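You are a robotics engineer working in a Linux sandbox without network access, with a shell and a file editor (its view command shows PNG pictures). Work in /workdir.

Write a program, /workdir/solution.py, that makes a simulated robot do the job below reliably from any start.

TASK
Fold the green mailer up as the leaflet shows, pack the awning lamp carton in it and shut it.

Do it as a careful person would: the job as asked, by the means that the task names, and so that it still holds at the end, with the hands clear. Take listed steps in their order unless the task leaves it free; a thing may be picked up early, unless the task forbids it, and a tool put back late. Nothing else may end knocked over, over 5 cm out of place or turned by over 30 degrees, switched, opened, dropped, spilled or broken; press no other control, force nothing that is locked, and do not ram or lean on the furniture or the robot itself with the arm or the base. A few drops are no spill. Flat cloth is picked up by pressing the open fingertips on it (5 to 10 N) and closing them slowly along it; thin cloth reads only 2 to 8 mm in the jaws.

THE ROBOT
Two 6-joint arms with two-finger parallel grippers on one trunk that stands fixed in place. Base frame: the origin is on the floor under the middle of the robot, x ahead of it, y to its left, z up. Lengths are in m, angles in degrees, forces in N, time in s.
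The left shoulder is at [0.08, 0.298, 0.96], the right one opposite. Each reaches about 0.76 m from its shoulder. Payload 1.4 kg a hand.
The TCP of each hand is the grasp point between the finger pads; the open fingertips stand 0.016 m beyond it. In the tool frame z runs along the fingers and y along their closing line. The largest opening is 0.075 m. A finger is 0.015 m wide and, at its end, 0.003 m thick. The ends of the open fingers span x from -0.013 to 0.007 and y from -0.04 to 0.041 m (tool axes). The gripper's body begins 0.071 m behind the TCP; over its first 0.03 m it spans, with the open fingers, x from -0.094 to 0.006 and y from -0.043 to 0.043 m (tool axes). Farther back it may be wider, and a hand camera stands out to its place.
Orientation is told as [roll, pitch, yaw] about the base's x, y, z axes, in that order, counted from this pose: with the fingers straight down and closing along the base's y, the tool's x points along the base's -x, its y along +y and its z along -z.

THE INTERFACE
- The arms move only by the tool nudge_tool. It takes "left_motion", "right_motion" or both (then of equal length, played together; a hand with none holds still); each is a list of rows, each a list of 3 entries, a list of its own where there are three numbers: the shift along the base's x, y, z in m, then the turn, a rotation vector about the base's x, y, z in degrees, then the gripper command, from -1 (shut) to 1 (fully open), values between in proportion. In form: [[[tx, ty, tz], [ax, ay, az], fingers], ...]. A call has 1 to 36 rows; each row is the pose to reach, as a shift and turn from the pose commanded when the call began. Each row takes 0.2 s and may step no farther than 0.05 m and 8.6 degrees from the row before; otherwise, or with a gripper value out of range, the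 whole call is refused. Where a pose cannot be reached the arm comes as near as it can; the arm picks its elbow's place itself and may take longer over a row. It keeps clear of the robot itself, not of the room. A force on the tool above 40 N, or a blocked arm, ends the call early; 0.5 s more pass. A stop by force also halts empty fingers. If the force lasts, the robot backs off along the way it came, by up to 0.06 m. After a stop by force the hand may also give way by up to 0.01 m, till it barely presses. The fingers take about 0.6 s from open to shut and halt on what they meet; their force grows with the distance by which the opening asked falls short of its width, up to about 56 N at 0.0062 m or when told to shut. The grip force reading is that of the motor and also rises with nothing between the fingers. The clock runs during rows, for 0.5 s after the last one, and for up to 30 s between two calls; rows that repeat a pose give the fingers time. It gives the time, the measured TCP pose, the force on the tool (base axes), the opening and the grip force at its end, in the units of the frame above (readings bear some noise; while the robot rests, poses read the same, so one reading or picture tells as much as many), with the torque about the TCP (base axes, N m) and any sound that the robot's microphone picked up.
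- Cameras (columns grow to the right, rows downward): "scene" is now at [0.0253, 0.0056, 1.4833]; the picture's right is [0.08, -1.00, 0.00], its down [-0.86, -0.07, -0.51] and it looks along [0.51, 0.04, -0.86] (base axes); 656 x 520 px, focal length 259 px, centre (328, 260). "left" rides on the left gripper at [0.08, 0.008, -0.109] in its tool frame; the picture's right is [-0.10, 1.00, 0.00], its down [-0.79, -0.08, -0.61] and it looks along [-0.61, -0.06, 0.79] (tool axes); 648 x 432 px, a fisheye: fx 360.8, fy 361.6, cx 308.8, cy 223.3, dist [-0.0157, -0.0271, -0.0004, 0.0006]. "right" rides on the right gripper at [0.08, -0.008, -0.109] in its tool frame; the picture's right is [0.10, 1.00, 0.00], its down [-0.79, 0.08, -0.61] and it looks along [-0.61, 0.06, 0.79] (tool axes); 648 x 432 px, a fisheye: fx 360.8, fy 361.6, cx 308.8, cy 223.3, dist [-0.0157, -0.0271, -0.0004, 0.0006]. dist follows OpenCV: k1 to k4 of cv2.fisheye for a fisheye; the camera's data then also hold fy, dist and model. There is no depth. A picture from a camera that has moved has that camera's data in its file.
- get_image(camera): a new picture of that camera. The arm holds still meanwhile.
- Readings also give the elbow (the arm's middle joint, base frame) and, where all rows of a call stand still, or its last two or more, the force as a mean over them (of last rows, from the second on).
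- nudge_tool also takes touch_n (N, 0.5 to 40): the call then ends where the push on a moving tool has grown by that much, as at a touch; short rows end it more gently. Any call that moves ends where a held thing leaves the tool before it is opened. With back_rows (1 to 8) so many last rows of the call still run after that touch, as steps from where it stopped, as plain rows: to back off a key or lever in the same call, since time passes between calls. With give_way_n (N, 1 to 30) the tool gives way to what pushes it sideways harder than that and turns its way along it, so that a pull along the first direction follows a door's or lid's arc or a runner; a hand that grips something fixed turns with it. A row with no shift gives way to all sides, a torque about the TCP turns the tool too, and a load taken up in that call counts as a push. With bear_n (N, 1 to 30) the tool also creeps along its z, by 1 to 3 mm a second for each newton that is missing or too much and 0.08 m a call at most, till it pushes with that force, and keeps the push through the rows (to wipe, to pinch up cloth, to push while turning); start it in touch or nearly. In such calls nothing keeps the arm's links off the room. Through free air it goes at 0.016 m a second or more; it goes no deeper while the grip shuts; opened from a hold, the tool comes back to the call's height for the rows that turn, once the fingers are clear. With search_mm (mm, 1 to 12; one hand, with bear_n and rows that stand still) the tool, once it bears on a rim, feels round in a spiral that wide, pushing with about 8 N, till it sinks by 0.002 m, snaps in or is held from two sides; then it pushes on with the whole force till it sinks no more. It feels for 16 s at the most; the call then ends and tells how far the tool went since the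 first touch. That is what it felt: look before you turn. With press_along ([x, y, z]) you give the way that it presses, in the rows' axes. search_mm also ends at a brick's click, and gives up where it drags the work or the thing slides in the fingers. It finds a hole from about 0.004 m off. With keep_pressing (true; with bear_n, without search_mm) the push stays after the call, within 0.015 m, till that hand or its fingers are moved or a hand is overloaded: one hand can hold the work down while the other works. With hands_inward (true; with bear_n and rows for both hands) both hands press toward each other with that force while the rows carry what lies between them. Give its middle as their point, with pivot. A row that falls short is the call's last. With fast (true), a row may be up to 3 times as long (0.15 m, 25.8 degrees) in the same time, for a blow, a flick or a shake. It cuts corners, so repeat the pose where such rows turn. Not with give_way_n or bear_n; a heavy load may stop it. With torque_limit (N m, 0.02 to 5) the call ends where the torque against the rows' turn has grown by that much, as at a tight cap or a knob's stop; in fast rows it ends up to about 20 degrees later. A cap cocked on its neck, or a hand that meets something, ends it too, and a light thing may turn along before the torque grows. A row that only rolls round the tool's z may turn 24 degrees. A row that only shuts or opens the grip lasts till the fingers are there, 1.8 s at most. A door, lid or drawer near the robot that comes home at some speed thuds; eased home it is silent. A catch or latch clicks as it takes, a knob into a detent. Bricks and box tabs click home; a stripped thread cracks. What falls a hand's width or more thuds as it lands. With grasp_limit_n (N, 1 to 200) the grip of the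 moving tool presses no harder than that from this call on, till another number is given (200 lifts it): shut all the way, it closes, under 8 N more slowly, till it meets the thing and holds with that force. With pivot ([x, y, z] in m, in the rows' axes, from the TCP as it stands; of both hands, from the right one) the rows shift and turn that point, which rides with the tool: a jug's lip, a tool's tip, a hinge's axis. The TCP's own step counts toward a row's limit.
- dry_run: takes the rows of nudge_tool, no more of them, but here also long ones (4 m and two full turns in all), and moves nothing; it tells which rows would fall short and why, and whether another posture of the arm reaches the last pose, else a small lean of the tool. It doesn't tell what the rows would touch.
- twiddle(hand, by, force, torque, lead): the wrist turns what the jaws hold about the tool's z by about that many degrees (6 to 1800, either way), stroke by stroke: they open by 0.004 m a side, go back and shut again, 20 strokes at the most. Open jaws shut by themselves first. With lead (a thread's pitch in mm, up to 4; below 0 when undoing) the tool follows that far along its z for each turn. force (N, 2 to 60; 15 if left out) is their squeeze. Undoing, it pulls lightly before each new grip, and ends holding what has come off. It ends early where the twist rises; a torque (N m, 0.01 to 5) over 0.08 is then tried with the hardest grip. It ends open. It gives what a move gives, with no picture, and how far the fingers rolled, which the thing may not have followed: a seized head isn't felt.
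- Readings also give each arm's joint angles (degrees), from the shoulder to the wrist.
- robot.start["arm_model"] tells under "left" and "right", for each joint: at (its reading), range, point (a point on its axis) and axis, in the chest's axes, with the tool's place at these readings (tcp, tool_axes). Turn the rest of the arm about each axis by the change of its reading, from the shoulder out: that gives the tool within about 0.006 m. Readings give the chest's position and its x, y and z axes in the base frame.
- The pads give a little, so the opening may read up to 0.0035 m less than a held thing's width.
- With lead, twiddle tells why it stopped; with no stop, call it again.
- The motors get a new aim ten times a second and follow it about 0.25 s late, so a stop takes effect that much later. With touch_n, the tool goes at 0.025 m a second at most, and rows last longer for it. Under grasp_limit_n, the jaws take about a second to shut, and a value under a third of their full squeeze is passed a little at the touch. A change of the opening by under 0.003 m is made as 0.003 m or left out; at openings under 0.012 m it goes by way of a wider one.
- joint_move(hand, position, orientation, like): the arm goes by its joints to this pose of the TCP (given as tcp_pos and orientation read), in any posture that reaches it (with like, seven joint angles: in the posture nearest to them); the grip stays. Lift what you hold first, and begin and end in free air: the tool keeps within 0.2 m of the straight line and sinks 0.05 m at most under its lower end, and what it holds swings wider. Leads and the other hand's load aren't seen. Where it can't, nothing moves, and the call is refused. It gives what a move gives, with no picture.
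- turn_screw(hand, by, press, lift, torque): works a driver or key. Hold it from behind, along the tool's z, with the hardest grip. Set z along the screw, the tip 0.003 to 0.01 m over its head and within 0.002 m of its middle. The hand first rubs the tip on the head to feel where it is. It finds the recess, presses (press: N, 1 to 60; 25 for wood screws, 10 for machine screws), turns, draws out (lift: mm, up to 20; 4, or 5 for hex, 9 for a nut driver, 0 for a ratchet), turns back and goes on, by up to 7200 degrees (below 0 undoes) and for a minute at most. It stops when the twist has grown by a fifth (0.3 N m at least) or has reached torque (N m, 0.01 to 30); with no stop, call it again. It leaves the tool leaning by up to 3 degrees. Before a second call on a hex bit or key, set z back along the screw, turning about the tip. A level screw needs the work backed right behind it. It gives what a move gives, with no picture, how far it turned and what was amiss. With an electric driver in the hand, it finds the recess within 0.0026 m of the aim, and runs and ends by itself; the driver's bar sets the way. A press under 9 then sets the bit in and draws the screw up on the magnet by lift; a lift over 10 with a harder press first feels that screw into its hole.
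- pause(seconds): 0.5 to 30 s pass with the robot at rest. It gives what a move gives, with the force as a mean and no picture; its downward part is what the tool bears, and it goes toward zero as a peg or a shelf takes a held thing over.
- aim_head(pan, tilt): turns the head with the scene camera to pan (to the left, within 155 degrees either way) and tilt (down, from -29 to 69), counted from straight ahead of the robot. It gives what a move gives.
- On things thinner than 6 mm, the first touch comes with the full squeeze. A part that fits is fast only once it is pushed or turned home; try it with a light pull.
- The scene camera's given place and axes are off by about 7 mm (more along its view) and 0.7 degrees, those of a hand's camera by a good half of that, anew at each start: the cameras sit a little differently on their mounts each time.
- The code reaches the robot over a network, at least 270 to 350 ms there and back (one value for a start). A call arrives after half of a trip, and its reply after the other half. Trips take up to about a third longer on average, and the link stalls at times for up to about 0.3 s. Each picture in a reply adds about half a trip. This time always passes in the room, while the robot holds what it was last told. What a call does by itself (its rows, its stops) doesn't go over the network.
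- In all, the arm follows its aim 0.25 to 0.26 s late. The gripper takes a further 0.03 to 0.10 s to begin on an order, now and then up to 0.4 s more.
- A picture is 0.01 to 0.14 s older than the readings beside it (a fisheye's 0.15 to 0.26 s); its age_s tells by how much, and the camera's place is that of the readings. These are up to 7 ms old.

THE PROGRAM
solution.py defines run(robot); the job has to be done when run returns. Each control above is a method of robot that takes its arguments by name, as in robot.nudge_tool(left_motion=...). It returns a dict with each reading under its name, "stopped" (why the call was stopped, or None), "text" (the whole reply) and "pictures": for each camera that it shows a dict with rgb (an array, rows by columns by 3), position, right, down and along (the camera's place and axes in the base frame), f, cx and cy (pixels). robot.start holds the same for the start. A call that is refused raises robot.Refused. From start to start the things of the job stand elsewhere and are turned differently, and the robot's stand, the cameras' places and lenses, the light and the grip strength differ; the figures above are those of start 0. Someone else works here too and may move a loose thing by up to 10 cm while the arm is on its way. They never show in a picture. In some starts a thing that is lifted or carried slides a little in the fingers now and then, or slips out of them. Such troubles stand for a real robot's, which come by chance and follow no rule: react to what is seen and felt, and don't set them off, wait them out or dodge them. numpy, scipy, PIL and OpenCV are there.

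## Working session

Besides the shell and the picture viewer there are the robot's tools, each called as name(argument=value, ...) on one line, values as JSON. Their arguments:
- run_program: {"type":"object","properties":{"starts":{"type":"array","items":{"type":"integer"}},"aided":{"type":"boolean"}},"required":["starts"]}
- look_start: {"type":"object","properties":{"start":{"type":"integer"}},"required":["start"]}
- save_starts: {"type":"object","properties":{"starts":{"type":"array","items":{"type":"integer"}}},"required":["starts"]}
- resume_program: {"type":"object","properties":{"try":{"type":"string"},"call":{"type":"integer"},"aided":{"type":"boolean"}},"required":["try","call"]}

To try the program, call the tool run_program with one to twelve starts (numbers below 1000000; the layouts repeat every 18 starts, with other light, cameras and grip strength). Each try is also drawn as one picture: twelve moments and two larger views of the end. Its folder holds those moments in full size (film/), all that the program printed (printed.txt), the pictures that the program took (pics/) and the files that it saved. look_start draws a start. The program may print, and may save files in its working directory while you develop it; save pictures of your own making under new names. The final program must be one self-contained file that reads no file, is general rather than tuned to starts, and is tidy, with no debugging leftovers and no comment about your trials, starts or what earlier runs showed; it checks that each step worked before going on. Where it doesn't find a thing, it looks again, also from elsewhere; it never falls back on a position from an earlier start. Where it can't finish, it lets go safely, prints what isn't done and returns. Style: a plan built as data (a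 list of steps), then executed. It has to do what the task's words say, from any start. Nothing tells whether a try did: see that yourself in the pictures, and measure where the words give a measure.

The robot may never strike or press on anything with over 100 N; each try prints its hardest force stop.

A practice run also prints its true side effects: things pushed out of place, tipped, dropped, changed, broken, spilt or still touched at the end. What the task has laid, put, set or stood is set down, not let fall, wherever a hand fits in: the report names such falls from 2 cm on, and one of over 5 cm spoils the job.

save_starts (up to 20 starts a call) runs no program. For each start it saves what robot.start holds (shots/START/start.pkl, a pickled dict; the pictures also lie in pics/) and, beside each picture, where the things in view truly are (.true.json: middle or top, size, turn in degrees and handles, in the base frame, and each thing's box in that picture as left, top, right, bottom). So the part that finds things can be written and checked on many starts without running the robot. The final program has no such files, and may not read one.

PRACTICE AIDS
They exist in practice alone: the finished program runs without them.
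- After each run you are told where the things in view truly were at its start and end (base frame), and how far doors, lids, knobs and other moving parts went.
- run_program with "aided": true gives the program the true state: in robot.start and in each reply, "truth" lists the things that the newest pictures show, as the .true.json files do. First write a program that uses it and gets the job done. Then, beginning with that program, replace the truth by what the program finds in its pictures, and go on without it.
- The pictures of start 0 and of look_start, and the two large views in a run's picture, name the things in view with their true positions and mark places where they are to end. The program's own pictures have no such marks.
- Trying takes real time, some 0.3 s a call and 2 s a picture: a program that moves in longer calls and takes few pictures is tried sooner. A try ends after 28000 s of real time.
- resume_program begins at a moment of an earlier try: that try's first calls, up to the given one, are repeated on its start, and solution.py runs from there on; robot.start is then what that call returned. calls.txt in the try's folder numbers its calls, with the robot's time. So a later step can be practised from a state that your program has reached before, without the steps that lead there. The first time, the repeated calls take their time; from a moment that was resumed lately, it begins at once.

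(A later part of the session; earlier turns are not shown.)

```bash
cd /workdir; cat src/folds.py
```

```text
# How stiff the creases are, in N m for each radian.
CREASE_STIFFNESS = {"front": 0.3, "back": 0.34, "lid": 0.28, "flap": 0.26, "ear": 0.058, "outer": 0.133, "wing": 0.12}


def rest_after(angle):
    """Where a crease springs back to."""
    return 0.59 * max(0, angle - 15)


def spring(name, angle, start):
    """The moment with which a crease resists when it is folded on from where it rested."""
    sense = np.sign(angle - start)
    bent = sense * angle - max(sense * start, 0.59 * (sense * angle - 15))
    return sense * CREASE_STIFFNESS[name.split()[-1]] * np.radians(bent + min(5, bent))


# Points on the shut fingers, from their tip. The profile gives z, the x of their back, and their half thickness.
FINGER_PROFILE = np.array([(-0.07, -0.094, 0.027), (-0.055, -0.075, 0.025), (-0.033, -0.045, 0.016), (-0.0111, -0.026, 0.0073),
                           (0.016, -0.0076, 0.0025)])
SHUT_FINGERS = np.array([(x, side * np.interp(z, *FINGER_PROFILE[:, [0, 2]].T), z - TIP) for z in np.linspace(-0.07, 0.016, 44)
                         for x in np.linspace(np.interp(z, *FINGER_PROFILE[:, :2].T), 0.006, 9) for side in (-1, 1)]
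                        + [(x, y, z - TIP) for x in np.linspace(-0.094, 0.006, 6) for y in (-0.043, 0.043) for z in (-0.071, -0.08, -0.09)])


def behind(names, angles, point, R, sense=1):
    """Where the tip of shut fingers is when they touch panels from outside, as near to a point of the first as can be."""
    placed = fold(angles)
    tip, normal = apply(placed[names[0]], point), sense * placed[names[0]][:3, 2]
    sunk = 0.0
    for name in names:
        points = apply(inverse(placed[name]), tip + SHUT_FINGERS @ R.T)
        sunk = max([sunk, *CARD / 2 + sense * (points[MAILER.beside(name, points) < 0, 2] - CARD / 2)])
    return tip - sunk * normal, normal


def fold_along(job, arm, at, stages, fine, waits, most=2.8):
    """Follows a course in stages and waits at its end; `at` gives a loaded way and the direction in which it advances.
    Where the hand trails, the card is stiffer than thought, and it pushes harder; where the card yields, it pushes less."""
    gain = 1.0

    def scaled(x):
        w, onward = at(x)
        return w.but(push=w.push + (gain - 1) * (w.push @ onward) * onward)

    def adapted(x):
        """How far the hand is short of a point of the course, and the gain that makes up for it."""
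        goal, onward = at(x)
        short, force = (goal.T - job.measured(arm))[:3, 3] @ onward, goal.push @ onward
        J = onward @ job.box[:3, :3].T @ jacobian(arm.side, arm.joints + arm.offset)[:3]
        trace('stage', round(x), 'short', round(short * 1e3), 'gain', round(gain, 2))
        return short, np.clip(gain + np.clip(short / (J / JOINT_STIFFNESS @ J), -2, 2) * force / (force ** 2 + 6), 0.7, most)

    for a, b in zip(stages, stages[1:]):
        ways = list(map(scaled, steps(a, b, fine)))
        for _ in range(3):
            if not job.tries(arm, *ways, step=0.015):
                return
            short, gain = adapted(b)
            if short < 0.008 or gain >= most:
                break
            ways = [job.now(arm).toward(scaled(b), 0.5), scaled(b)]
    for wait in waits:
        job.pause(wait)
        short, gain = adapted(stages[-1])
        gain -= 0.05 * (short < 0.002)
        job.go(arm, scaled(stages[-1]))


class Sweep:
    """The course of shut fingers that fold a panel from behind. They touch at `near`, or toward `far` while the table
    is in the way, and turn from the first of two postures to the last. At first they may `wedge` in with some more force,
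    so that the panel's edge does not slip on them."""

    def __init__(self, job, names, near, far, start, to, postures, wedge=0):
        self.angle, self.names, self.near, self.far = dict(job.angle), names, vec(*near, 0), vec(*far, 0)
        self.start, self.to, self.postures, self.wedge = start, to, [pose(R) for R in postures], wedge
        M = self.placed(start)[names[0]]
        outward = M[:3, :3] @ unit(self.far - self.near)
        self.flat = M[2, 2] > 0.8
        self.aside = unit(outward * (1, 1, 0)) if self.flat else unit(0.6 * outward - M[:3, 2] * (1, 1, 0))

    def angles(self, angle):
        return {**self.angle, self.names[0]: angle}

    def placed(self, angle):
        return fold(self.angles(angle))

    def end(self, angle):
        return apply(self.placed(angle)[self.names[-1]], self.far)

    def at(self, angle, loaded=True):
        R = blend(self.postures[0], self.postures[-1], max(0, angle - self.start) / (self.to - self.start))[:3, :3]
        lowest = 0.005 + self.flat * (angle < 90) * 0.85 * (self.end(min(angle, 60)) - self.end(self.start))[2]
        for t in np.linspace(0, 1, 25):
            tip, normal = behind(self.names, self.angles(angle), self.near + t * (self.far - self.near), R)
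            if tip[2] >= lowest:
                break
        on_edge = np.clip(normal @ R[:, 2] / -0.3, 0, 1)
        toward = unit(normal - 0.65 * on_edge * (normal @ R[:, 2]) * R[:, 2])
        pivot, axis = crease(self.names[0], self.angle)
        lever = max(np.cross(tip + on_edge * (self.end(angle) - tip) - pivot, toward) @ axis, 0.03)
        moment = spring(self.names[0], angle, self.angle[self.names[0]])
        wedging = np.interp(angle - self.start, (15, 45), (self.wedge, 0)) * self.aside
        return way(np.maximum(tip, (-1, -1, 0.004)), R, 0, push=loaded * (toward * moment / lever - wedging))

    def samples(self):
        return [(self.at(a), self.angles(a)) for a in np.linspace(self.to, self.start, 5)]

    def waiting(self, height=0.05):
        return self.at(self.start, False).but(shift=0.018 * self.aside + height * UP)

    def approach(self):
        under = self.at(self.start, False)
        if self.flat:
            return slip_under(under, self.aside)
        return [under.but(shift=a * self.aside + h * UP, pace=pace) for a, h, pace in ((0.018, 0.015, STEADY), (0.013, 0.003, GENTLE), (0, 0, 0.006))]

    def follow(self, job, arm, approach, waits=()):
        job.bend({self.names[0]: max(self.start, rest_after(self.to) * (1 + sum(waits) / 270))}, 7)
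        job.go(arm, *approach, *map(self.at, steps(self.start, self.start + 20, 7)), step=0.015)
        trace('started')
        stages = [self.start + 20, *np.arange(self.to, min(self.start + 40, self.to - 1), -35)[::-1]]
        fold_along(job, arm, lambda a: (self.at(a), unit(self.at(a).push)), stages, 7, waits)
        rest = rest_after(self.to) - 10
        free = self.at(rest, False)
        job.go(arm, *[self.at(a, False) for a in steps(self.to, rest, 25)], along(free, -0.03).but(shift=0.01 * UP),
               along(free, -0.04).but(shift=0.06 * UP), step=0.02)


def sweep(job, arm, names, near, far, options, to):
    """Shut fingers get behind a panel and fold it; an option is one posture, or a first and a last."""

    def course(option):
        spots = [vec(*spot) * (MIRROR[arm.side], 1) for spot in (near, far)]
        return Sweep(job, [f"{arm.side} {name}" for name in names], *spots, job.angle[f"{arm.side} {names[0]}"], to, np.reshape(option, (-1, 3, 3)))

    def ways_of(c):
        return [*c.samples(), (c.waiting(0), {}), (c.waiting(), {})]

    option = first_with_room(job, arm, options, lambda o: ways_of(course(o)))
    arrive(job, arm, course(option).waiting(), course(option).names[0])
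    seen = course(option)
    expect(seen.end(seen.start)[2] > 0.006, f"the {seen.names[-1]} lies flat")
    seen.follow(job, arm, seen.approach())


def slanted(R, slants):
    return [R @ ry(-np.radians(a)) for a in slants]


def fold_back_ear(job, arm):
    sweep(job, arm, ["back ear"], (0.147, 0.093), (0.1665, 0.093), slanted(leaning(arm.out, 40, -AWAY), range(0, 41, 4)), 170)


def fold_front_ear(job, arm):
    out = arm.out
    options = [(leaning(k * out - AWAY, lean, camera), leaning(out, lean, camera))
               for lean in (20, 30) for k in (2.5, 1.2) for camera in (out - 0.5 * AWAY, out, out - AWAY)]
    sweep(job, arm, ["front ear"], (0.15, -0.095), (0.166, -0.095), options, 168)


def fold_outer_wall(job, arm):
    sweep(job, arm, ["outer", "top", "inner"], (0.158, -0.005), (0.238, -0.005), slanted(leaning(arm.out, 45, -AWAY), range(8, 41, 4)), 92)


def rock(job, arm, degrees=14):
    """Presses the raised lid down a little, so that the blank rocks on its back crease and the front comes off the table.
    Gives the ways back."""

    def at(option, sunk):
        spot, R = option
        return way(behind(["lid"], {**job.angle, "back": job.angle["back"] - sunk}, vec(*spot, CARD), R, -1)[0], R, 0)

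    options = [((u * MIRROR[arm.side], v), leaning(toward, lean, toward)) for v in (0.17, 0.15) for u in (0.05, 0.03)
               for lean in (25, 35, 45) for toward in (unit(arm.out - AWAY), unit(0.5 * arm.out - AWAY))]
    option = first_with_room(job, arm, options, lambda o: [
        (at(o, sunk), {"back": job.angle["back"] - max(0, sunk)}) for sunk in (-25, 0, degrees)])
    arrive(job, arm, at(option, -25))
    job.go(arm, *[at(option, sunk) for sunk in steps(-25, degrees, 4)], step=0.008)
    trace('rocked')
    return [at(option, sunk) for sunk in steps(degrees, -20, 4)]


def raise_front(job, arm, to=148):
    """While the other hand rocks the blank backward, the fingers get under the front wall; then the other hand
    presses the floor down, and they fold the wall over."""
    helper, s, flat = job.other(arm), MIRROR[arm.side], job.angle["front"] < 12
    start = 33 if flat else job.angle["front"]

    def course_of(u, lean, first, last):
        postures = [leaning(-AWAY, a, arm.out) @ ry(-np.radians(slant)) for a, slant in ((lean, first), (30, last))]
        return Sweep(job, ["front"], (s * u, -0.119), (s * u, -0.1285), start, to, postures, 3)

    def entry(c):
        R = c.postures[0][:3, :3]
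        tips = [behind(c.names, c.angles(20), c.far + d * AWAY, R)[0] for d in np.arange(0, 0.06, 0.001)]
        return way(min(tips, key=lambda tip: abs((tip + SHUT_FINGERS @ R.T)[:, 2].min() - 0.001)) + 0.009 * AWAY, R, 0)

    def rooms_of(option):
        c, press = option
        yield from (room(job, helper, press, c.placed(a), partner=c.at(to)) for a in (to, 110, 90, 75, 60))
        yield from (room(job, arm, w, fold(angles), partner=press) for w, angles in c.samples())
        yield from (room(job, arm, entry(c).but(shift=-0.024 * AWAY + h * UP), partner=press) for h in (0.01, 0.05))

    course, press = best_of([(course_of(u, lean, *slants), holding(job, helper, vec(s * (u - 0.008), 0.026, 0), posture, 21, -0.15 * AWAY))
                             for lean in (29, 22, 15) for u in (0.03, 0.0) for slants in ((20, 42), (28, 50), (15, 35))
                             for posture in ((80, 30, 60), (90, 35, 90), (70, 35, 70), (90, 44, 90), (80, 25, 40))], rooms_of, 0.015)
    if flat:
        under = entry(course)
        arrive(job, arm, under.but(shift=-0.02 * AWAY + 0.07 * UP))
        job.go(arm, under.but(shift=-0.027 * AWAY + 0.045 * UP))
        back_up = rock(job, helper)
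        job.go(arm, under.but(shift=-0.024 * AWAY + 0.012 * UP), under.but(shift=0.006 * UP, pace=0.008), under.but(shift=-0.001 * UP, pace=GENTLE),
               *[under.but(shift=-0.001 * UP, push=t * (2.5 * AWAY - 4 * UP)) for t in (0.3, 0.7, 1)], step=0.015)
        trace('under')
        job.go(helper, *back_up, step=0.008)
        job.put(MAILER_AT, job.box @ pose(p=((job.measured(arm) - under.T)[1, 3] + 0.009) * AWAY), 0.005)
        travel(job, helper, slack(press).but(shift=0.07 * UP))
    else:
        arrive(job, arm, course.waiting())
        arrive(job, helper, slack(press).but(shift=0.07 * UP))
    bear_down(job, helper, press, 0.008)
    wedged = job.now(arm).but(push=5.5 * AWAY - UP)
    approach = [job.now(arm).toward(wedged, 0.5), *[wedged.toward(course.at(start), t) for t in (0, 0.3, 0.6, 1)]] if flat else course.approach()
    job.bend({side + " front ear": -14 for side in SIDES}, 14)
    course.follow(job, arm, approach, (2, 3, 5, 8, 11))
    let_go(job, helper)


def turn_back(job, arm, options, height, press, need):
    """Pinches a back ear at some height and turns the back wall up by it, pressing the ear down on the floor with some force.
    An option is the wall's and the ear's last angle, and the fingers' slant from the ear's length toward the wall's top.
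    Gives the ways by which the wall is let back to an angle."""
    name, start = arm.side + " back ear", job.angle

    def angles(t, option):
        return {**start, "back": (1 - t) * start["back"] + t * option[0], name: start[name] + min(1, 2 * t) * (option[1] - start[name])}

    def at(t, option, loaded=True):
        now, slant = angles(t, option), np.radians(option[2])
        M = fold(now)[name]
        R = M[:3, :3] @ aim(-np.cos(slant) * arm.out - np.sin(slant) * AWAY, np.sin(slant) * arm.out - np.cos(slant) * AWAY)
        w = way(apply(M, (EAR_U + 0.039) * arm.out + vec(0, HALF_V + height, CARD / 2)) + 0.008 * R[:, 2], R, 0)
        push = -loaded * min(1, 4 * t) * (0.25 + 0.75 * t ** 6) * min(press, 0.055 / give(job, arm, w, UP)) * UP
        moment = loaded * spring("back", now["back"], start["back"]) * (1 - (press > 0) * t ** 6)
        return w.but(push=push, twist=moment * RIGHT + np.cross(-0.05 * arm.out, push))

    option = first_with_room(job, arm, options, lambda o: [
        (along(at(0, o), -0.06).but(opening=0.04), {}), (at(0, o).but(opening=0.04), {}), (at(1, o), angles(1, o))], need)
    pinch(job, arm, lambda: at(0, option, False), "back", name)
    start = dict(job.angle)
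    job.bend({"back": option[0], name: option[1]}, 2)
    path = [at(t, option) for t in steps(0, 1, 0.05)]
    job.go(arm, *path, path[-1], step=0.015)
    trace('stands', option)
    return lambda angle: [at(t, option, False) for t in steps(1, max(0, (angle - start["back"]) / (option[0] - start["back"])), 0.15)]


def raise_back(job, arm, wait):
    """Folds the back wall up as far as the hand can take it from where it rests."""
    name = arm.side + " back ear"
    wall, ear = job.angle["back"], job.angle[name]
    options = [(to, bent, slant) for to in (91, 84, 77, 70, 60, 50) for bent in (90, 72) for slant in range(56, -9, -8) if to > wall + 5]
    ways_back = turn_back(job, arm, options, 0.03, 0, 0.007)
    if wait:
        job.pause(wait)
    rest = rest_after(job.angle["back"]) * (1 + wait / 240)
    job.bend({"back": max(wall, rest - 3), name: ear}, 7)
    job.go(arm, *ways_back(rest), step=0.015)
    unpinch(job, arm)


def stand_back(job, arm):
    """Holds the back wall upright and the mailer down, with the fingers above the front ear."""
    ear = min(job.angle[arm.side + " back ear"], 88)
    turn_back(job, arm, [(90, bent, slant) for bent in (ear, 80, 72) for slant in range(48, 23, -4)], 0.041, 16, 0.008)
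    arm.keep_holding()


def set_back(job, arm, to=88.3):
    """Turns the held back wall to where neither its corners nor its ears are in the way of the side walls' tops."""
    point, axis = crease("back")
    for k in range(3):
        before, held, wall = arm.measured(), job.now(arm), job.angle["back"]
        if abs(wall - to) < 1.6 + 0.5 * k:
            return
        if wall > to and k == 0:
            pressed = np.cross(apply(held.T, TIP * UP) - point, held.push) @ axis
            held = held.but(twist=held.twist + 0.5 * (spring("back", to, 40) - pressed - held.twist @ axis) * axis)
        job.go(arm, *[held.carried(about(point, axis, to - wall))] * 2)
        arm.keep_holding()
        job.bend({"back": wall + np.degrees(rotvec(arm.measured()[:3, :3] @ before[:3, :3].T)) @ job.box[:3, :3] @ axis}, 1)
        trace('back set', round(wall, 1), round(job.angle["back"], 1))
        job.look(job.other(arm))


# The course of a roll: all three creases together, the outer wall, the hand's lean, its push inward and down,
# and how far from its crease the inner wall is touched.
ROLL = np.array([(100, 30, 55, 0.3, 0, 0.042), (140, 55, 55, 0.5, 0, 0.039), (158, 72, 48, 1.2, 0.3, 0.037), (178, 91, 30, 2.2, 1, 0.037),
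                 (205, 91, 18, 1, 2, 0.04), (235, 91, 0, 0, 2, 0.044), (270, 91, 0, 0, 2, 0.044)])


def roll(job, arm):
    """One finger rolls the inner wall over the ears and down while the other raises the outer wall; then they squeeze the two."""
    names = outer, _, inner = [f"{arm.side} {n}" for n in ("outer", "top", "inner")]

    def course(turned):
        return [np.interp(turned, ROLL[:, 0], column) for column in ROLL.T[1:]]

    def angles(turned):
        rise, done = course(turned)[0], min(1, (turned - first.sum()) / max(20, 150 - first.sum()))
        return dict(zip(names, (1 - done) * first * turned / first.sum() + done * vec(rise, (turned - rise) / 2, (turned - rise) / 2)))

    def at(turned, slant, loaded=True):
        _, lean, inward, down, touched = course(turned)
        R, placed = leaning(arm.out, lean, -AWAY) @ ry(-np.radians(slant)), fold(angles(turned))
        tip = behind([inner], angles(turned), (INNER_U + touched) * arm.out - 0.012 * AWAY, R)[0]
        across = R[:, 1] * np.sign(R[:, 1] @ arm.out)
        to_wall = -apply(inverse(placed[outer]), tip)[2] / min(-1e-3, placed[outer][:3, 2] @ across)
        opening = np.interp(turned, (145, 165), (OPEN, min(OPEN, to_wall)))
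        return way(tip, R, opening, -arm.out, push=-loaded * (inward * arm.out + down * UP))

    def beside_it(slant):
        return at(first.sum(), slant, False).but(shift=0.02 * arm.out)

    first = vec(*(job.angle[name] for name in names))
    slant = first_with_room(job, arm, range(6, 35, 4), lambda g: [(beside_it(g), {})] + [(at(a, g), angles(a)) for a in (140, 160, 200, 235, 270)])
    arrive(job, arm, beside_it(slant).but(shift=0.02 * arm.out + 0.03 * UP), outer, inner)
    if "back" not in job.belief.fixed:
        set_back(job, job.other(arm))
    first = vec(*(job.angle[name] for name in names))
    job.bend(dict(zip(names, np.maximum(first, (50, 15, 20)))), 12)
    job.go(arm, beside_it(slant), *[at(a, slant) for a in steps(first.sum(), 180, 7)], step=0.015, grip=20)
    trace('over')
    job.go(arm, *[at(a, slant) for a in steps(180, 237, 6)], step=0.015)
    trace('half')
    job.pause(14)
    job.go(arm, *[at(a, slant) for a in steps(237, 270, 6)], *[at(270, slant).but(opening=0)] * 3, step=0.015)
    trace('squeezed')
    job.bend(dict(zip(names, (50, 38, 68))), 10, surely=True)
    home = at(270, slant, False).but(opening=0)
    for k in range(4):
        if 0.0105 < arm.opening < 0.035:
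            job.go(arm, *[home.carried(about(apply(home.T, TIP * UP), AWAY, k * a)) for a in (0, 1, 2, 0, -2, -1, 0, 0)], grip=200)
            trace('hard')
    expect(0.004 < arm.opening < 0.015, f"the {inner} wall has not gone down")


def lock_wall(job, arm, clicks):
    """Rolls a side wall, and rocks it with a light grip till so many tabs have clicked into their slots. The hand keeps hold."""
    roll(job, arm)
    here = slack(job.now(arm))
    tip = apply(here.T, TIP * UP)
    for k in range(6):
        if job.clicks >= clicks:
            break
        if k in (2, 4):
            job.go(arm, here, here, here, grip=200)
        rocked = [here.carried(about(tip, AWAY, a * (1 + k / 5))) for a in (0, 0, 0, 2, 4, 2, 0, -2, -4, -2, 0)]
        job.go(arm, *[w.but(push=-2 * UP) for w in rocked], grip=4 + k % 2 * 3)
        trace('seat', k)
    job.go(arm, here, here, here.but(push=-2 * UP), grip=200)
    expect(job.clicks >= clicks, f"the {arm.side} tabs have not clicked")
    arm.keep_holding()
    job.fix({name: 90 for name in ("front", "back", *[f"{arm.side} {n}" for n in ("front ear", "back ear", "outer", "top", "inner")])})


def press_top(job, arm):
    """Shut fingers press a doubled wall's top down."""
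    options = [way(0.1035 * arm.out + vec(0, -0.01, 0.068), leaning(-AWAY, lean, -AWAY), 0) for lean in (10, 20, 30)]
    w = first_with_room(job, arm, options, lambda w: [(w.but(shift=0.02 * UP), {})])
    arrive(job, arm, w.but(shift=0.035 * UP))
    job.tries(arm, w.but(shift=0.012 * UP), w.but(pace=GENTLE), *[w.but(push=-f * UP) for f in (2, 5, 8, 11, 14, 17, 17, 17)])
    trace('pressed')
    job.go(arm, w, w.but(shift=0.04 * UP))
```

```bash
cd /workdir; cat src/lid.py src/carton.py src/plan.py
```

```text
def fold_flap(job, arm, to=118):
    """Pinches the tuck flap by its corner and turns it over, while the lid leans back."""
    start = job.angle

    def angles(t, option):
        return {**start, "flap": start["flap"] + t * (to - start["flap"]), "lid": start["lid"] + t * (option[0] - start["lid"])}

    def at(t, option, loaded=True):
        now, slant = angles(t, option), np.radians(option[1])
        placed, pointing = fold(now), -np.cos(slant) * AWAY - np.sin(slant) * arm.out
        tip = apply(placed["flap"], 0.066 * arm.out + vec(0, 0.292, CARD / 2))
        flap, lid = (loaded * spring(name, now[name], start[name]) for name in ("flap", "lid"))
        push = placed["lid"][:3, 2] * (lid - flap) / (FLAP_V - LID_V)
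        return way(tip, placed["flap"][:3, :3] @ aim(pointing, option[2] * np.cross(pointing, UP)), 0, push=push,
                   twist=flap * RIGHT + np.cross((crease("flap", now)[0] - tip) * (0, 1, 1), push))

    options = [(lid, slant, camera) for lid in (-15, -22, -30) for slant in (70, 55, 80) for camera in (-1, 1)]
    option = first_with_room(job, arm, options, lambda o: [
        (along(at(0, o), -0.07).but(opening=0.036), {}), *[(at(t, o), angles(t, o)) for t in (1, 0.5, 0)]], 0.018)
    pinch(job, arm, lambda: at(0, option, False), "lid", "flap")
    start = dict(job.angle)
    job.bend({"flap": rest_after(to) - 5, "lid": min(start["lid"], option[0] / 2)}, 6)
    job.go(arm, *[at(t, option) for t in steps(0, 1, 0.05)], step=0.015)
    trace('folded', option)
    job.go(arm, *[at(t, option, False) for t in steps(1, (rest_after(to) - start["flap"]) / (to - start["flap"]), 0.06)], step=0.015)
    unpinch(job, arm)


FINGER_END = np.array([(x, y, 0) for x in (-0.0076, 0.006) for y in (0, 0.0025)])


def fold_wing(job, arm, back=0):
    """One finger turns a wing from behind; then the other gets behind the lid, and they squeeze the two together.
    They may bend the lid back by an angle meanwhile, to leave the box wider open."""
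    name, start = arm.side + " wing", job.angle

    def angles(angle):
        lid = [start["lid"], *max(start["lid"], 1) + vec(4, 8, 8, 4, 0)]
        return {**start, name: angle, "lid": np.interp(angle, (min(start[name], 20), min(start[name], 20) + 5, 30, 60, 85, 105), lid)}

    def at(angle, option, loaded=True):
        lean, camera, turned = option
        placed = fold(angles(angle))
        a, behind_lid = np.radians(turned * np.interp(angle, (120, 165), (1, 0))), -placed["lid"][:3, 2]
        down = -placed["lid"][:3, 1]
        level = np.cos(a) * arm.out + np.sin(a) * behind_lid
        R = aim(np.cos(np.radians(lean)) * down - np.sin(np.radians(lean)) * level, camera * down)
        touch = apply(placed[name], (WING_U + np.interp(angle, (0, 90, 140), (0.035, 0.037, 0.034))) * arm.out + 0.205 * AWAY)
        normal = placed[name][:3, 2]
        across = R[:, 1] * np.sign(R[:, 1] @ behind_lid)
        tip = touch - normal * max(0, (FINGER_END * (1, np.sign(R[:, 1] @ -across), 1) @ R.T @ normal).max())
        to_lid = apply(inverse(placed["lid"]), tip)[2] / (across @ behind_lid)
        opening = np.clip(to_lid + np.interp(angle, (85, 100, 120), (0.03, 0.008, 0)), 0.008, OPEN) if angle > 85 else OPEN
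        push = loaded * spring(name, angle, start[name]) / 0.036 * normal
        return way(tip, R, opening, -behind_lid, push=push - (angle > 100) * (push @ behind_lid) * behind_lid)

    options = [(lean, camera, turned) for turned in (15, 8, 0) for lean in (80, 70, 60, 50, 40) for camera in (1, -1)]
    option = first_with_room(job, arm, options, lambda o: [
        (at(start[name], o).but(shift=0.03 * arm.out + 0.012 * AWAY), {}), *[(at(a, o), angles(a)) for a in (170, 130, 90, 45)]])
    arrive(job, arm, at(start[name], option, False).but(shift=0.012 * AWAY + 0.04 * arm.out), name)
    start = dict(job.angle)
    job.bend({name: 102}, 6)
    job.go(arm, at(start[name], option, False).but(shift=0.012 * AWAY), *[at(a, option) for a in steps(start[name], 100, 6)], step=0.012, grip=25)
    trace('turned', option)
    job.go(arm, *[at(a, option) for a in steps(100, 165, 6)], *[at(170, option, False).but(opening=0)] * 3, step=0.012)
    trace('squeezed')
    expect(0.003 < arm.opening < 0.016, f"the {name} has slipped")

    def leant(w, angle, force=0):
        return w.but(push=force * AWAY).carried(about(*crease("lid", start), -angle))

    squeezed, opened = at(170, option, False).but(opening=0), [at(a, option, False) for a in steps(170, 85, 12)]
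    job.bend({"lid": angles(170)["lid"] - 0.45 * back}, 3)
    job.go(arm, *[leant(squeezed, t * back, t * back / 15) for t in (0.3, 0.6, 1)], step=0.015)
    job.pause(10)
    job.go(arm, *[leant(w, 0.45 * back) for w in (squeezed, *opened, opened[-1].but(shift=0.03 * arm.out))], step=0.015, grip=200)


def close_lid(job, arm, half=45, turned=52, entered=70):
    """One finger presses on the tuck flap and so lowers the lid, while the second keeps it from springing up. The other hand
    backs the box up, and the flap is turned in behind the front wall. At last the lid is pressed home."""
    start, helper = job.angle, job.other(arm)

    def angles(slope):
        rest = start["flap"]
        return {**start, "lid": slope, "flap": np.interp(slope, (min(start["lid"], 14), 15, half, turned), (rest, rest + 8, rest + 12, 116))}

    def axes(lean, option):
        return aim(about(vec(0, 0, 0), RIGHT, lean)[:3, :3] @ -UP - np.tan(np.radians(option[2])) * arm.out, arm.out)

    def at(slope, option, loaded=True):
        now = angles(slope)
        placed = fold(now)
        R = axes(np.clip(slope + now["flap"] / 2 - 90, np.interp(slope, (10, 45), (option[1], 5)), 30), option)
        front = apply(placed["flap"], option[0] * arm.out + (FLAP_V + 0.034) * AWAY)
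        span = (0.002 + apply(inverse(placed["lid"]), front)[2]) / abs(R[:, 1] @ placed["lid"][:3, 2])
        levers = [np.cross(RIGHT, front - crease(name, now)[0]) for name in ("lid", "flap")]
        push = np.linalg.solve([*levers, RIGHT], [spring(name, now[name], start[name]) for name in ("lid", "flap")] + [0])
        return way(front, R, span if slope >= half else at(half, option).opening, -AWAY, push=loaded * push, pace=0.008)

    def pressing(slope, force):
        M = fold(angles(slope))["lid"]
        return way(apply(M, option[0] * arm.out + (FLAP_V - 0.025) * AWAY), axes(np.interp(slope, (entered, 85), (28, 10)), option), 0.06, AWAY, push=force * M[:3, 2], pace=GENTLE)

    def backing(option, posture):
        tip = apply(fold(start)["back"], option[0] * arm.out + posture[2] * helper.out + vec(0, HALF_V + 0.05, -0.006))
        return way(tip, leaning(np.sin(np.radians(posture[0])) * helper.out - np.cos(np.radians(posture[0])) * AWAY, posture[1], helper.out), 0)

    def rooms_of(both):
        yield room(job, helper, backing(*both).but(push=-6 * AWAY), partner=at(turned, both[0]).but(shift=0.012 * AWAY)) - 0.004
        yield from (room(job, helper, backing(*both).but(shift=h * (UP + 0.5 * AWAY)), fold(angles(half)), partner=at(half, both[0])) for h in (0, 0.05))
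        yield from (room(job, arm, at(a, both[0]), fold(angles(a))) for a in (start["lid"], entered, turned, 30))

    option, posture = best_of([((u, lean, slant), (bearing, slope, aside)) for aside in (0.005, 0.014) for u in (-0.02, -0.035) for lean, slant in ((14, 18), (22, 18), (14, 28), (22, 28))
                               for bearing in (120, 110, 130) for slope in (45, 55)], rooms_of)
    arrive(job, arm, at(start["lid"], option, False).but(shift=0.03 * UP, pace=FAST), "lid", "flap")
    start, stop = dict(job.angle), backing(option, posture)
    job.bend({"lid": half, "flap": start["flap"] + 25}, 10)
    job.go(arm, at(start["lid"], option, False).but(shift=0.008 * UP), *[at(a, option) for a in steps(start["lid"], half, 3)], grip=200)
    trace('lowered', option, posture)
    arrive(job, helper, stop.but(shift=0.05 * UP + 0.025 * AWAY))
    job.bend({"lid": 88, "flap": 90}, 4)
    job.go(helper, stop.but(shift=0.012 * AWAY), stop, step=0.008)
    trace('backs')

    def backed(*ways):
        paths = {arm: ways, helper: [stop.but(push=-max(0, w.push[1] + 0.1 * (w.push[2] - 1.2)) * AWAY) for w in ways]}
        expect(job.move({a: [w.carried(job.box) for w in path] for a, path in paths.items()}), "the lid was stopped")

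    backed(*[at(a, option) for a in steps(half, turned, 0.5)])
    trace('turned')
    backed(*[at(a, option) for a in steps(turned, entered, 1)])
    trace('entered')
    backed(*[pressing(entered + 4, 3)] * 2)
    job.go(arm, *[pressing(a, 4) for a in steps(entered + 4, 90, 2)], pressing(90, 8))
    trace('shut')
    job.go(helper, stop.but(shift=0.012 * AWAY), stop.but(shift=0.06 * UP + 0.025 * AWAY))
    job.pause(30)
    job.go(arm, pressing(90, 0), pressing(90, 0).but(shift=0.06 * UP, pace=FAST))
    for hand in (helper, arm):
        stand_by(job, hand)
    job.belief.question(("lid", "flap"), 80)
    job.look(helper, arm)


HALF_TURNS = [pose(rz(a)) for a in (0, np.pi)]

# Grips across the carton's width, in its frame: the hand's lean along it, its place along it, and the camera's side.
CARTON_GRIPS = [way(vec(shift, 0, 0.002 - 0.008 * np.cos(np.radians(lean))), leaning(-RIGHT, lean, camera * RIGHT), OPEN)
                for lean, shift, camera in ((24, -0.02, -1), (32, -0.02, -1), (24, -0.004, -1), (32, -0.004, -1), (12, -0.02, -1), (0, 0.015, 1),
                                            (15, 0, 1), (30, -0.01, 1), (42, -0.025, -1), (42, -0.025, 1))]


def carton_move(job, arm, goals, skews=((0, 0),), need=0.01):
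    """How much room a hand has to take the carton and set it down, with its grip and its ways there.
    The jaws may be tilted and turned a little against the carton, which then settles in them."""
    placed, found = fold(job.angle), []

    def rooms_of(w):
        return (room(job, arm, w.but(shift=h * UP), placed) for h in (0, 0.06))

    for grip in CARTON_GRIPS:
        takes = [grip.carried(inverse(job.box) @ job.carton @ H @ pose(rz(np.radians(b)) @ rx(np.radians(a)))) for a, b in skews for H in HALF_TURNS]
        puts = [grip.but(opening=0.062).carried(inverse(job.box) @ goal @ H) for goal in goals for H in HALF_TURNS]
        take, put = (best_of(ways, rooms_of, need) for ways in (takes, puts))
        found.append((min(*rooms_of(take), *rooms_of(put)), grip, take, put))
        if found[-1][0] >= need:
            break
    return max(found, key=lambda f: f[0])


def move_carton(job, arm, grip, take, put):
    """Takes the carton and sets it down; if the way is barred, it is set back."""
    on_carton = take.carried(inverse(job.carton) @ job.box)
    arrive(job, arm, take.but(shift=0.06 * UP))
    take = on_carton.carried(inverse(job.box) @ job.carton)
    job.go(arm, take.but(shift=0.03 * UP), take, step=0.012)
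    job.go(arm, *[take.but(opening=0)] * 3, grip=9 + 3 * min(job.attempt, 2))
    trace('taken')
    expect(arm.opening > 0.045, "the jaws have missed the carton")
    arm.load, job.belief.carton_on_table = apply(inverse(grip.T), CARTON_POINTS), False
    try:
        for goal in (put, put, take):
            if arm.opening > 0.045 and carry(job, arm, goal.but(opening=0)):
                job.tries(arm, goal, goal, goal.but(shift=0.06 * UP), grip=200, step=0.02)
                return
        raise Failed("the carton has slipped from the jaws")
    finally:
        arm.load = None
        job.put(CARTON_AT, arm.measured() @ inverse(grip.T), 0.012)


def carry(job, arm, held):
    """Lifts the held carton, takes it over its place and lowers it till it bears; tells whether it got there."""
    try:
        here = slack(job.now(arm))
        job.go(arm, here.but(shift=0.012 * UP, pace=0.002), here.but(shift=max(0.012, 0.075 - here.T[2, 3]) * UP), step=0.02)
        arrive(job, arm, held.but(shift=0.09 * UP - 0.03 * AWAY))
    except Failed:
        return False
    job.tries(arm, held.but(shift=0.075 * UP - 0.006 * AWAY), held.but(shift=0.012 * UP), held.but(push=-UP, pace=GENTLE), step=0.015)
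    trace('set')
    return arm.opening > 0.045 and job.measured(arm)[2, 3] < held.T[2, 3] + 0.015


def draw_carton(job, arm):
    """Shut fingers reach over the carton's far edge and draw it toward the shoulder."""
    inward = unit((arm_base(arm.side) - job.carton[:3, 3]) * (1, 1, 0))
    near = np.sign(inward @ job.carton[:3, :3])

    def at(option, distance, force=0):
        tip = apply(job.carton, vec(0.032, -CARTON_SIZE[1] / 2, 0) * near + 0.012 * UP) - 0.018 * inward
        R = leaning(inward, option[0], inward) @ rz(np.radians(option[1]))
        return way(tip + distance * inward, R, 0, push=force * (0.4 * inward - UP)).carried(inverse(job.box))

    option = first_with_room(job, arm, [(lean, roll) for lean in range(30, 76, 3) for roll in (0, 45, -45, 70, -70)], lambda o: [
        (at(o, d, 2).but(shift=h * UP), {}) for d in (0, 0.08) for h in (0, 0.025)], 0.008)
    arrive(job, arm, at(option, 0).but(shift=0.025 * UP))
    job.go(arm, at(option, 0).but(shift=0.02 * UP), at(option, 0).but(pace=GENTLE), at(option, 0, 2), at(option, 0.08, 2),
           at(option, 0.08), at(option, 0.075).but(shift=0.05 * UP), step=0.012)
    job.put(CARTON_AT, pose(p=0.06 * inward) @ job.carton, 0.02)


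def bare_places(job, arm):
    """Poses for the carton on the bare table, handy for an arm and clear of the work; the best first."""
    handy = vec(0.34, -0.23 * MIRROR[arm.side])

    def merit(T):
        points = apply(T, CARTON_POINTS)
        spare = min(job.table.from_edge(points) - 0.02, job.table.from_others(points) - 0.04, from_work(job, points) - 0.015, 0)
        return 10 * min(spare, job.table.from_leaflet(points).min() - 0.08) - np.linalg.norm(T[:2, 3] - handy)

    shifts = [vec(x, y * MIRROR[arm.side]) for x in np.arange(-0.06, 0.25, 0.03) for y in np.arange(-0.33, 0.07, 0.03)]
    places = sorted((place_at(*handy + shift, yaw) @ CARTON_LYING for shift in shifts for yaw in (0, 45, 90, 135)), key=merit, reverse=True)
    return places[:10]


def set_aside(job, arm):
    """Brings the carton to a bare place beside the work, or at least nearer."""
    free, *move = carton_move(job, arm, bare_places(job, arm), [(0, 0), *[(a, b) for a in (0, -12, 12) for b in (-15, 15)]])
    trace('aside', round(free, 3))
    if free > 0.008:
        move_carton(job, arm, *move)
    else:
        draw_carton(job, arm)


def pack(job, arm):
    """Lays the carton in the box, if the hand can take it there from where it lies; else it is brought to a better place."""
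    places = [pose(rz(-MIRROR[arm.side] * np.radians(turned)), (0, v, CARD)) for turned, v in ((0, -0.004), (0, -0.012), (9, -0.009), (17, -0.005))]
    free, *move = carton_move(job, arm, [job.box @ T @ CARTON_LYING for T in places], need=0.008)
    trace('packing', round(free, 3))
    if free < 0.001 - 0.007 * job.attempt:
        return set_aside(job, arm)
    move_carton(job, arm, *move)
    for make_way in (stand_by, park):
        make_way(job, arm)
        view = job.view()
        found, share = search(view, job.table.evidence(view, CARTON), CARTON, CARTON_FACES, job.carton, 90)
        trace('packed', round(share, 2), (1e3 * (inverse(job.box) @ found)[:2, 3]).round())
        if share > 0.5:
            job.put(CARTON_AT, found)
            job.belief.carton_on_table = np.any(np.abs(inverse(job.box) @ found)[:2, 3] > (0.045, 0.045))
            return


def survey(job):
    """Finds the things with the head's camera, and learns the cameras' errors from a first look of each hand."""
    for arm in job.arms.values():
        park(job, arm)
    for pan, tilt in ((0, 58), (-25, 54), (25, 54), (0, 42), (0, 68)):
        job.note(job.robot.aim_head(pan=pan, tilt=tilt))
        view = job.view()
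        mailer, seen = search(view, table_map(view, view.colours.evidence[MAILER]), MAILER, FLAT, job.box, 180)
        covered = silhouette(view, MAILER, carried(mailer, FLAT))
        if seen > 0.6 and view.colours.wood.mean() > 0.01:
            evidence = Table(view, covered).evidence(view, CARTON)
            carton, seen = search(view, evidence, CARTON, CARTON_FACES, place_at(0.55, 0, 0) @ CARTON_LYING, 90)
        if seen > 0.6:
            break
    expect(seen > 0.6, "the mailer or the carton is not to be seen")
    covered += silhouette(view, CARTON, carried(carton, CARTON_FACES))
    job.table = Table(view, covered)
    job.put(MAILER_AT, mailer, 0.03)
    job.put(CARTON_AT, carton, 0.03)
    job.belief.absorb(view)
    job.recall()
    for arm in job.arms.values():
        stand_by(job, arm)
        job.look(arm)
    job.belief.set_camera(view)
    job.table = Table(view, covered)


# Where the hands work beside the blank, and where the table must bear it and the fingers.
HAND_SPOTS = np.array([(u, v, 0) for u, v in both_halves([(END_U, 0), (0.17, 0.093)])])
BORNE = np.array([(u, v, 0) for u, v in both_halves([(END_U + 0.012, 0), (0.05, -LID_V - 0.012)])])


def from_work(job, points):
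    """How far points lie outside the room that the work needs, from where the blank is to where it is folded up."""
    points, places = points * (1, 1, 0) + TABLE * UP, [job.box, *job.places]
    passed = [blend(places[0], places[1], 0.5), *places]
    local = np.vstack([apply(inverse(T), points) for T in passed])
    spots = np.vstack([apply(T, HAND_SPOTS) for T in job.places])
    return min(MAILER.clearance(FLAT, local).min() - 0.03, np.linalg.norm(points[:, None] - spots, axis=2).min() - 0.1)


def work_places(job, side):
    """For the arm of one side as the nearer one: how poor the best places for the work are; where the blank can lie flat;
    and where it is folded up once its lid is off the table."""
    table, s = job.table, MIRROR[side]
    raised = np.vstack([apply(M, MAILER.rings[name]) for name, M in fold({"back": 36}).items()])
    blank = np.vstack([MAILER.points[::3], HAND_SPOTS * 1.08])
    options = sorted((((x - 0.41) / 0.03) ** 2 + ((y - 0.17) / 0.04) ** 2 + (turn_by / 12) ** 2, x, -s * y, turn_by - 90)
                     for x in np.arange(0.41, 0.5, 0.01) for y in np.arange(0.09, 0.26, 0.01) for turn_by in range(-25, 26, 5))
    best = np.inf, None, None
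    for cost, *where in options:
        if cost > best[0]:
            break
        T = place_at(*where)
        nearer = [T @ pose(p=-d * AWAY) for d in np.arange(0.04 if table.from_edge(apply(T, -0.1 * AWAY[None])) > 0.02 else 0, 0.116, 0.005)]
        flat = next((F for F in nearer if table.from_leaflet(apply(F, MAILER.rings["flap"])).min() > 0.008), nearer[-1])
        lacking = vec(0.015 - min(table.from_others(apply(P, blank)) for P in (T, flat)), 0.015 - table.from_leaflet(apply(T, raised)).min(),
                      0.012 - table.from_edge(apply(T, BORNE)), 0.012 - table.from_edge(apply(flat, BORNE[[0, 3]])))
        cost += np.sum((np.maximum(lacking, 0) / 0.003) ** 2)
        if cost < best[0]:
            best = cost, flat, T
    return best[0] + ((best[2][1, 3] - job.box[1, 3]) / 0.15) ** 2, *best[1:]


class Step:
    """An action of one arm. A step with a goal is left out while that holds, and is checked by a look afterward."""

    def __init__(self, action, arm, *arguments, goal=None, tries=2):
        self.action, self.arm, self.arguments, self.goal, self.tries = action, arm, arguments, goal, tries


def make_plan(job):
    """The stages of the job, each with its steps. The near arm is the one on whose side the mailer is folded."""
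    places = {side: work_places(job, side) for side in SIDES}
    near = job.arms[min(SIDES, key=lambda side: places[side][0])]
    far, s = job.other(near), MIRROR[near.side]
    job.places = flat, work = places[near.side][1:]
    packer = min((near, far), key=lambda arm: np.linalg.norm(arm_base(arm.side) - job.carton[:3, 3]) - 0.15 * (arm is far))
    trace('plan', near.side, packer.side, round(places[near.side][0], 1), [(*T[:2, 3].round(3).tolist(), round(bearing(T))) for T in job.places])

    def bent(name, least):
        return lambda: job.angle[name] > least

    def lies_at(T, distance=0.025, degrees=6):
        return lambda: close_to(job.box, T, distance, degrees)

    def moved(arm, x, y, turn_by, press):
        T = place_at(x, -s * y, -90 - s * turn_by)
        return Step(move_box, arm, T, press, goal=lambda: lies_at(T)() and arm.holding)

    def started(side, name):
        return Step(pry, near, f"{side} {name}", goal=bent(f"{side} {name}", 7), tries=4)

    def locked(arm, clicks):
        return Step(lock_wall, arm, clicks, goal=lambda: arm.side + " inner" in job.belief.fixed)

    def back_ear(arm, u):
        return [started(arm.side, "back ear"), Step(stand_by, arm), Step(hold_blank, job.other(arm), u, 0.05),
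                Step(fold_back_ear, arm, goal=bent(arm.side + " back ear", 72)), Step(stand_by, job.other(arm))]

    def front_ear(arm):
        return [front_held(job.other(arm)), Step(fold_front_ear, arm, goal=bent(arm.side + " front ear", 68)),
                Step(fold_outer_wall, arm, goal=bent(arm.side + " outer", 30)), Step(stand_by, arm)]

    def front_held(arm):
        return Step(hold_front, arm, goal=lambda: arm.holding and gripping(arm))

    cleared = Step(set_aside, packer, goal=lambda: from_work(job, apply(job.carton, CARTON_POINTS)) > 0, tries=4)
    laid_out = [cleared, Step(park, far), started(near.side, "back ear"), Step(drag, near, near.side + " back ear", flat, goal=lies_at(flat))]
    return [
        ("lay the blank out and start its side panels",
         [*laid_out, started(near.side, "inner"), started(far.side, "back ear"), started(far.side, "inner")]),
        ("crease the near back ear", back_ear(near, 0.03)),
        ("crease the far back ear", back_ear(far, 0.02)),
        ("raise the back wall",
         [Step(hold_blank, far, 0.05, -0.03), Step(raise_back, near, 0, goal=bent("back", 15)),
          Step(raise_back, near, 30, goal=bent("back", 31)), Step(let_go, far), Step(park, far)]),
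        ("draw the blank to the work place",
         [cleared, started(near.side, "inner"), Step(drag, near, near.side + " inner", work, goal=lies_at(work, 0.02, 5))]),
        ("raise the front wall", [Step(raise_front, far, goal=bent("front", 68), tries=1), Step(stand_by, far)]),
        ("fold the far front ear in", [*front_ear(far), Step(release_front, near), Step(stand_by, near)]),
        ("fold the near front ear in", front_ear(near)[:-1]),
        ("roll the far side wall in",
         [front_held(far), Step(stand_back, near), Step(set_front, far, tries=1), locked(far, 2),
          Step(unpinch, near)]),
        ("roll the near side wall in",
         [Step(take_wall, far, goal=lambda: gripping(far)), locked(near, 4), Step(unpinch, near), Step(press_top, near), Step(stand_by, near)]),
        ("fold the near wing",
         [moved(far, 0.39, 0.17, 24, 3), Step(unpinch, far), Step(press_top, far), Step(hold_box, far, {"lid": 2, near.side + " wing": 120}),
          Step(fold_wing, near, goal=bent(near.side + " wing", 85)), Step(stand_by, far)]),
        ("fold the tuck flap and the far wing",
         [moved(near, 0.37, 0.14, -18, 11), Step(fold_flap, far, goal=bent("flap", 30)),
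          Step(fold_wing, far, 26, goal=bent(far.side + " wing", 85), tries=3), Step(stand_by, far), Step(unpinch, near), Step(stand_by, near)]),
        ("pack the carton", [Step(pack, packer, goal=lambda: not job.belief.carton_on_table, tries=5)]),
        ("shut the lid", [Step(close_lid, near, goal=bent("lid", 80), tries=1)]),
    ]


def do_step(job, step):
    for job.attempt in range(step.tries):
        if step.goal and step.goal():
            return
        trace('==', step.action.__name__, step.arm.side[0], *[a for a in step.arguments if isinstance(a, str)])
        try:
            step.action(job, step.arm, *step.arguments)
            if not step.goal:
                return
        except Failed as failure:
            print(f"{step.action.__name__}: {failure}")
            withdraw(job, step.arm)
            job.belief.take_back()
        job.look(step.arm)
    expect(step.goal and step.goal(), f"{step.action.__name__} has not worked")


def recover(job):
    """Frees both hands and looks at the mailer anew."""
    for arm in job.arms.values():
        withdraw(job, arm)
    job.look()
    for arm in job.arms.values():
        try:
            stand_by(job, arm)
        except Failed:
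            withdraw(job, arm)
    job.belief.question(name for name in CREASES if "top" not in name)
    job.look(*job.arms.values())


def do_stage(job, title, stage, rounds=3):
    """Tells whether a stage got done; after a failure it is begun again with free hands."""
    for _ in range(rounds):
        try:
            for step in stage:
                do_step(job, step)
            return True
        except Failed as failure:
            print(f"{title}: {failure}")
            recover(job)
    return False


def run(robot):
    job = Job(robot)
    try:
        survey(job)
        plan = make_plan(job)
        while plan and do_stage(job, *plan[0]):
            plan.pop(0)
        print("Not done: " + "; ".join(title for title, _ in plan) if plan else "The mailer is folded, packed and shut.")
        for arm in job.arms.values():
            park(job, arm)
    except (Failed, robot.Refused) as failure:
        print(f"Given up: {failure}")
        for arm in job.arms.values():
            withdraw(job, arm)
```

```bash
cd /workdir; grep -n "fold_wing" -A8 runs/043_start126/log.txt | cut -c1-330 | head -70
```

```text
222:== fold_wing l [342] 717s @372,186,-62  
223-    look 343 l [478,168] box[21,6]-2 carton[2,-3]+1 LI:90/86 RT:90/84 RI:90/96 
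224-  turned (70, -1, 0) [346] 731s @372,186,-62 l[-70,58,138]w47 r[34,-1,1]w0 back=90 LW=102
225-  squeezed [347] 735s @372,186,-62 l[-45,71,137]w6 r[34,-1,1]w0 LW=172
226-    look 350 l [477,118] box[21,6]-2 carton[2,-4]+1 LI:90/86 RT:90/84 RI:90/96 
227-== stand_by r [352] 751s @372,186,-62  LW=103
228-STAGE 11 fold the tuck flap and the far wing
229-== move_box l [354] 758s @372,186,-62  
230-    look 357 l [448,267] box[21,6]-2 carton[1,-3]+1 LI:90/86 RT:90/84 RI:90/96 
--
241:== fold_wing r [380] 805s @357,156,-105  
242-    look 381 r [360,118,359,117,359,117] box[13,17]-2 carton[0,-1]+0 LI:90/86 RT:90/84 RI:90/96 
243-  turned (80, 1, 8) [384] 821s @355,156,-106 tilt(1, 0) l[-44,-47,37]w2 r[101,88,149]w50 lid=10 RW=12
244-  squeezed [385] 825s @355,156,-106 l[-45,-47,37]w2 r[78,88,145]w0 lid=7 RW=15
245:fold_wing: the right wing has slipped
246-    look 386 r [280,123] box[12,18]-2 carton[-3,-1]-1 LI:90/86 RT:91/84 RI:91/96 
247:== fold_wing r [388] 827s @354,156,-106  lid=2 RW=7
248-    look 389 r [348,136] box[12,18]-2 carton[-3,-2]-1 LI:90/86 RT:92/84 
249-  turned (80, 1, 15) [392] 838s @355,157,-106 l[-44,-47,37]w2 r[104,66,135]w47 lid=-1 RW=97
250-  squeezed [393] 843s @357,158,-105 l[-43,-47,37]w2 r[87,72,136]w6 lid=3 RW=172
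251-    look 396 r [436,133] box[12,18]-2 carton[-4,-5]-2 LI:90/86 RT:92/84 
252-== stand_by r [398] 859s @357,158,-105  lid=-4 RW=103
253-== unpinch l [399] 866s @357,158,-105  
254-  let go [400] 868s @357,158,-105 l[-76,-29,109]w30 
255-== stand_by l [400] 868s @357,158,-105  
```

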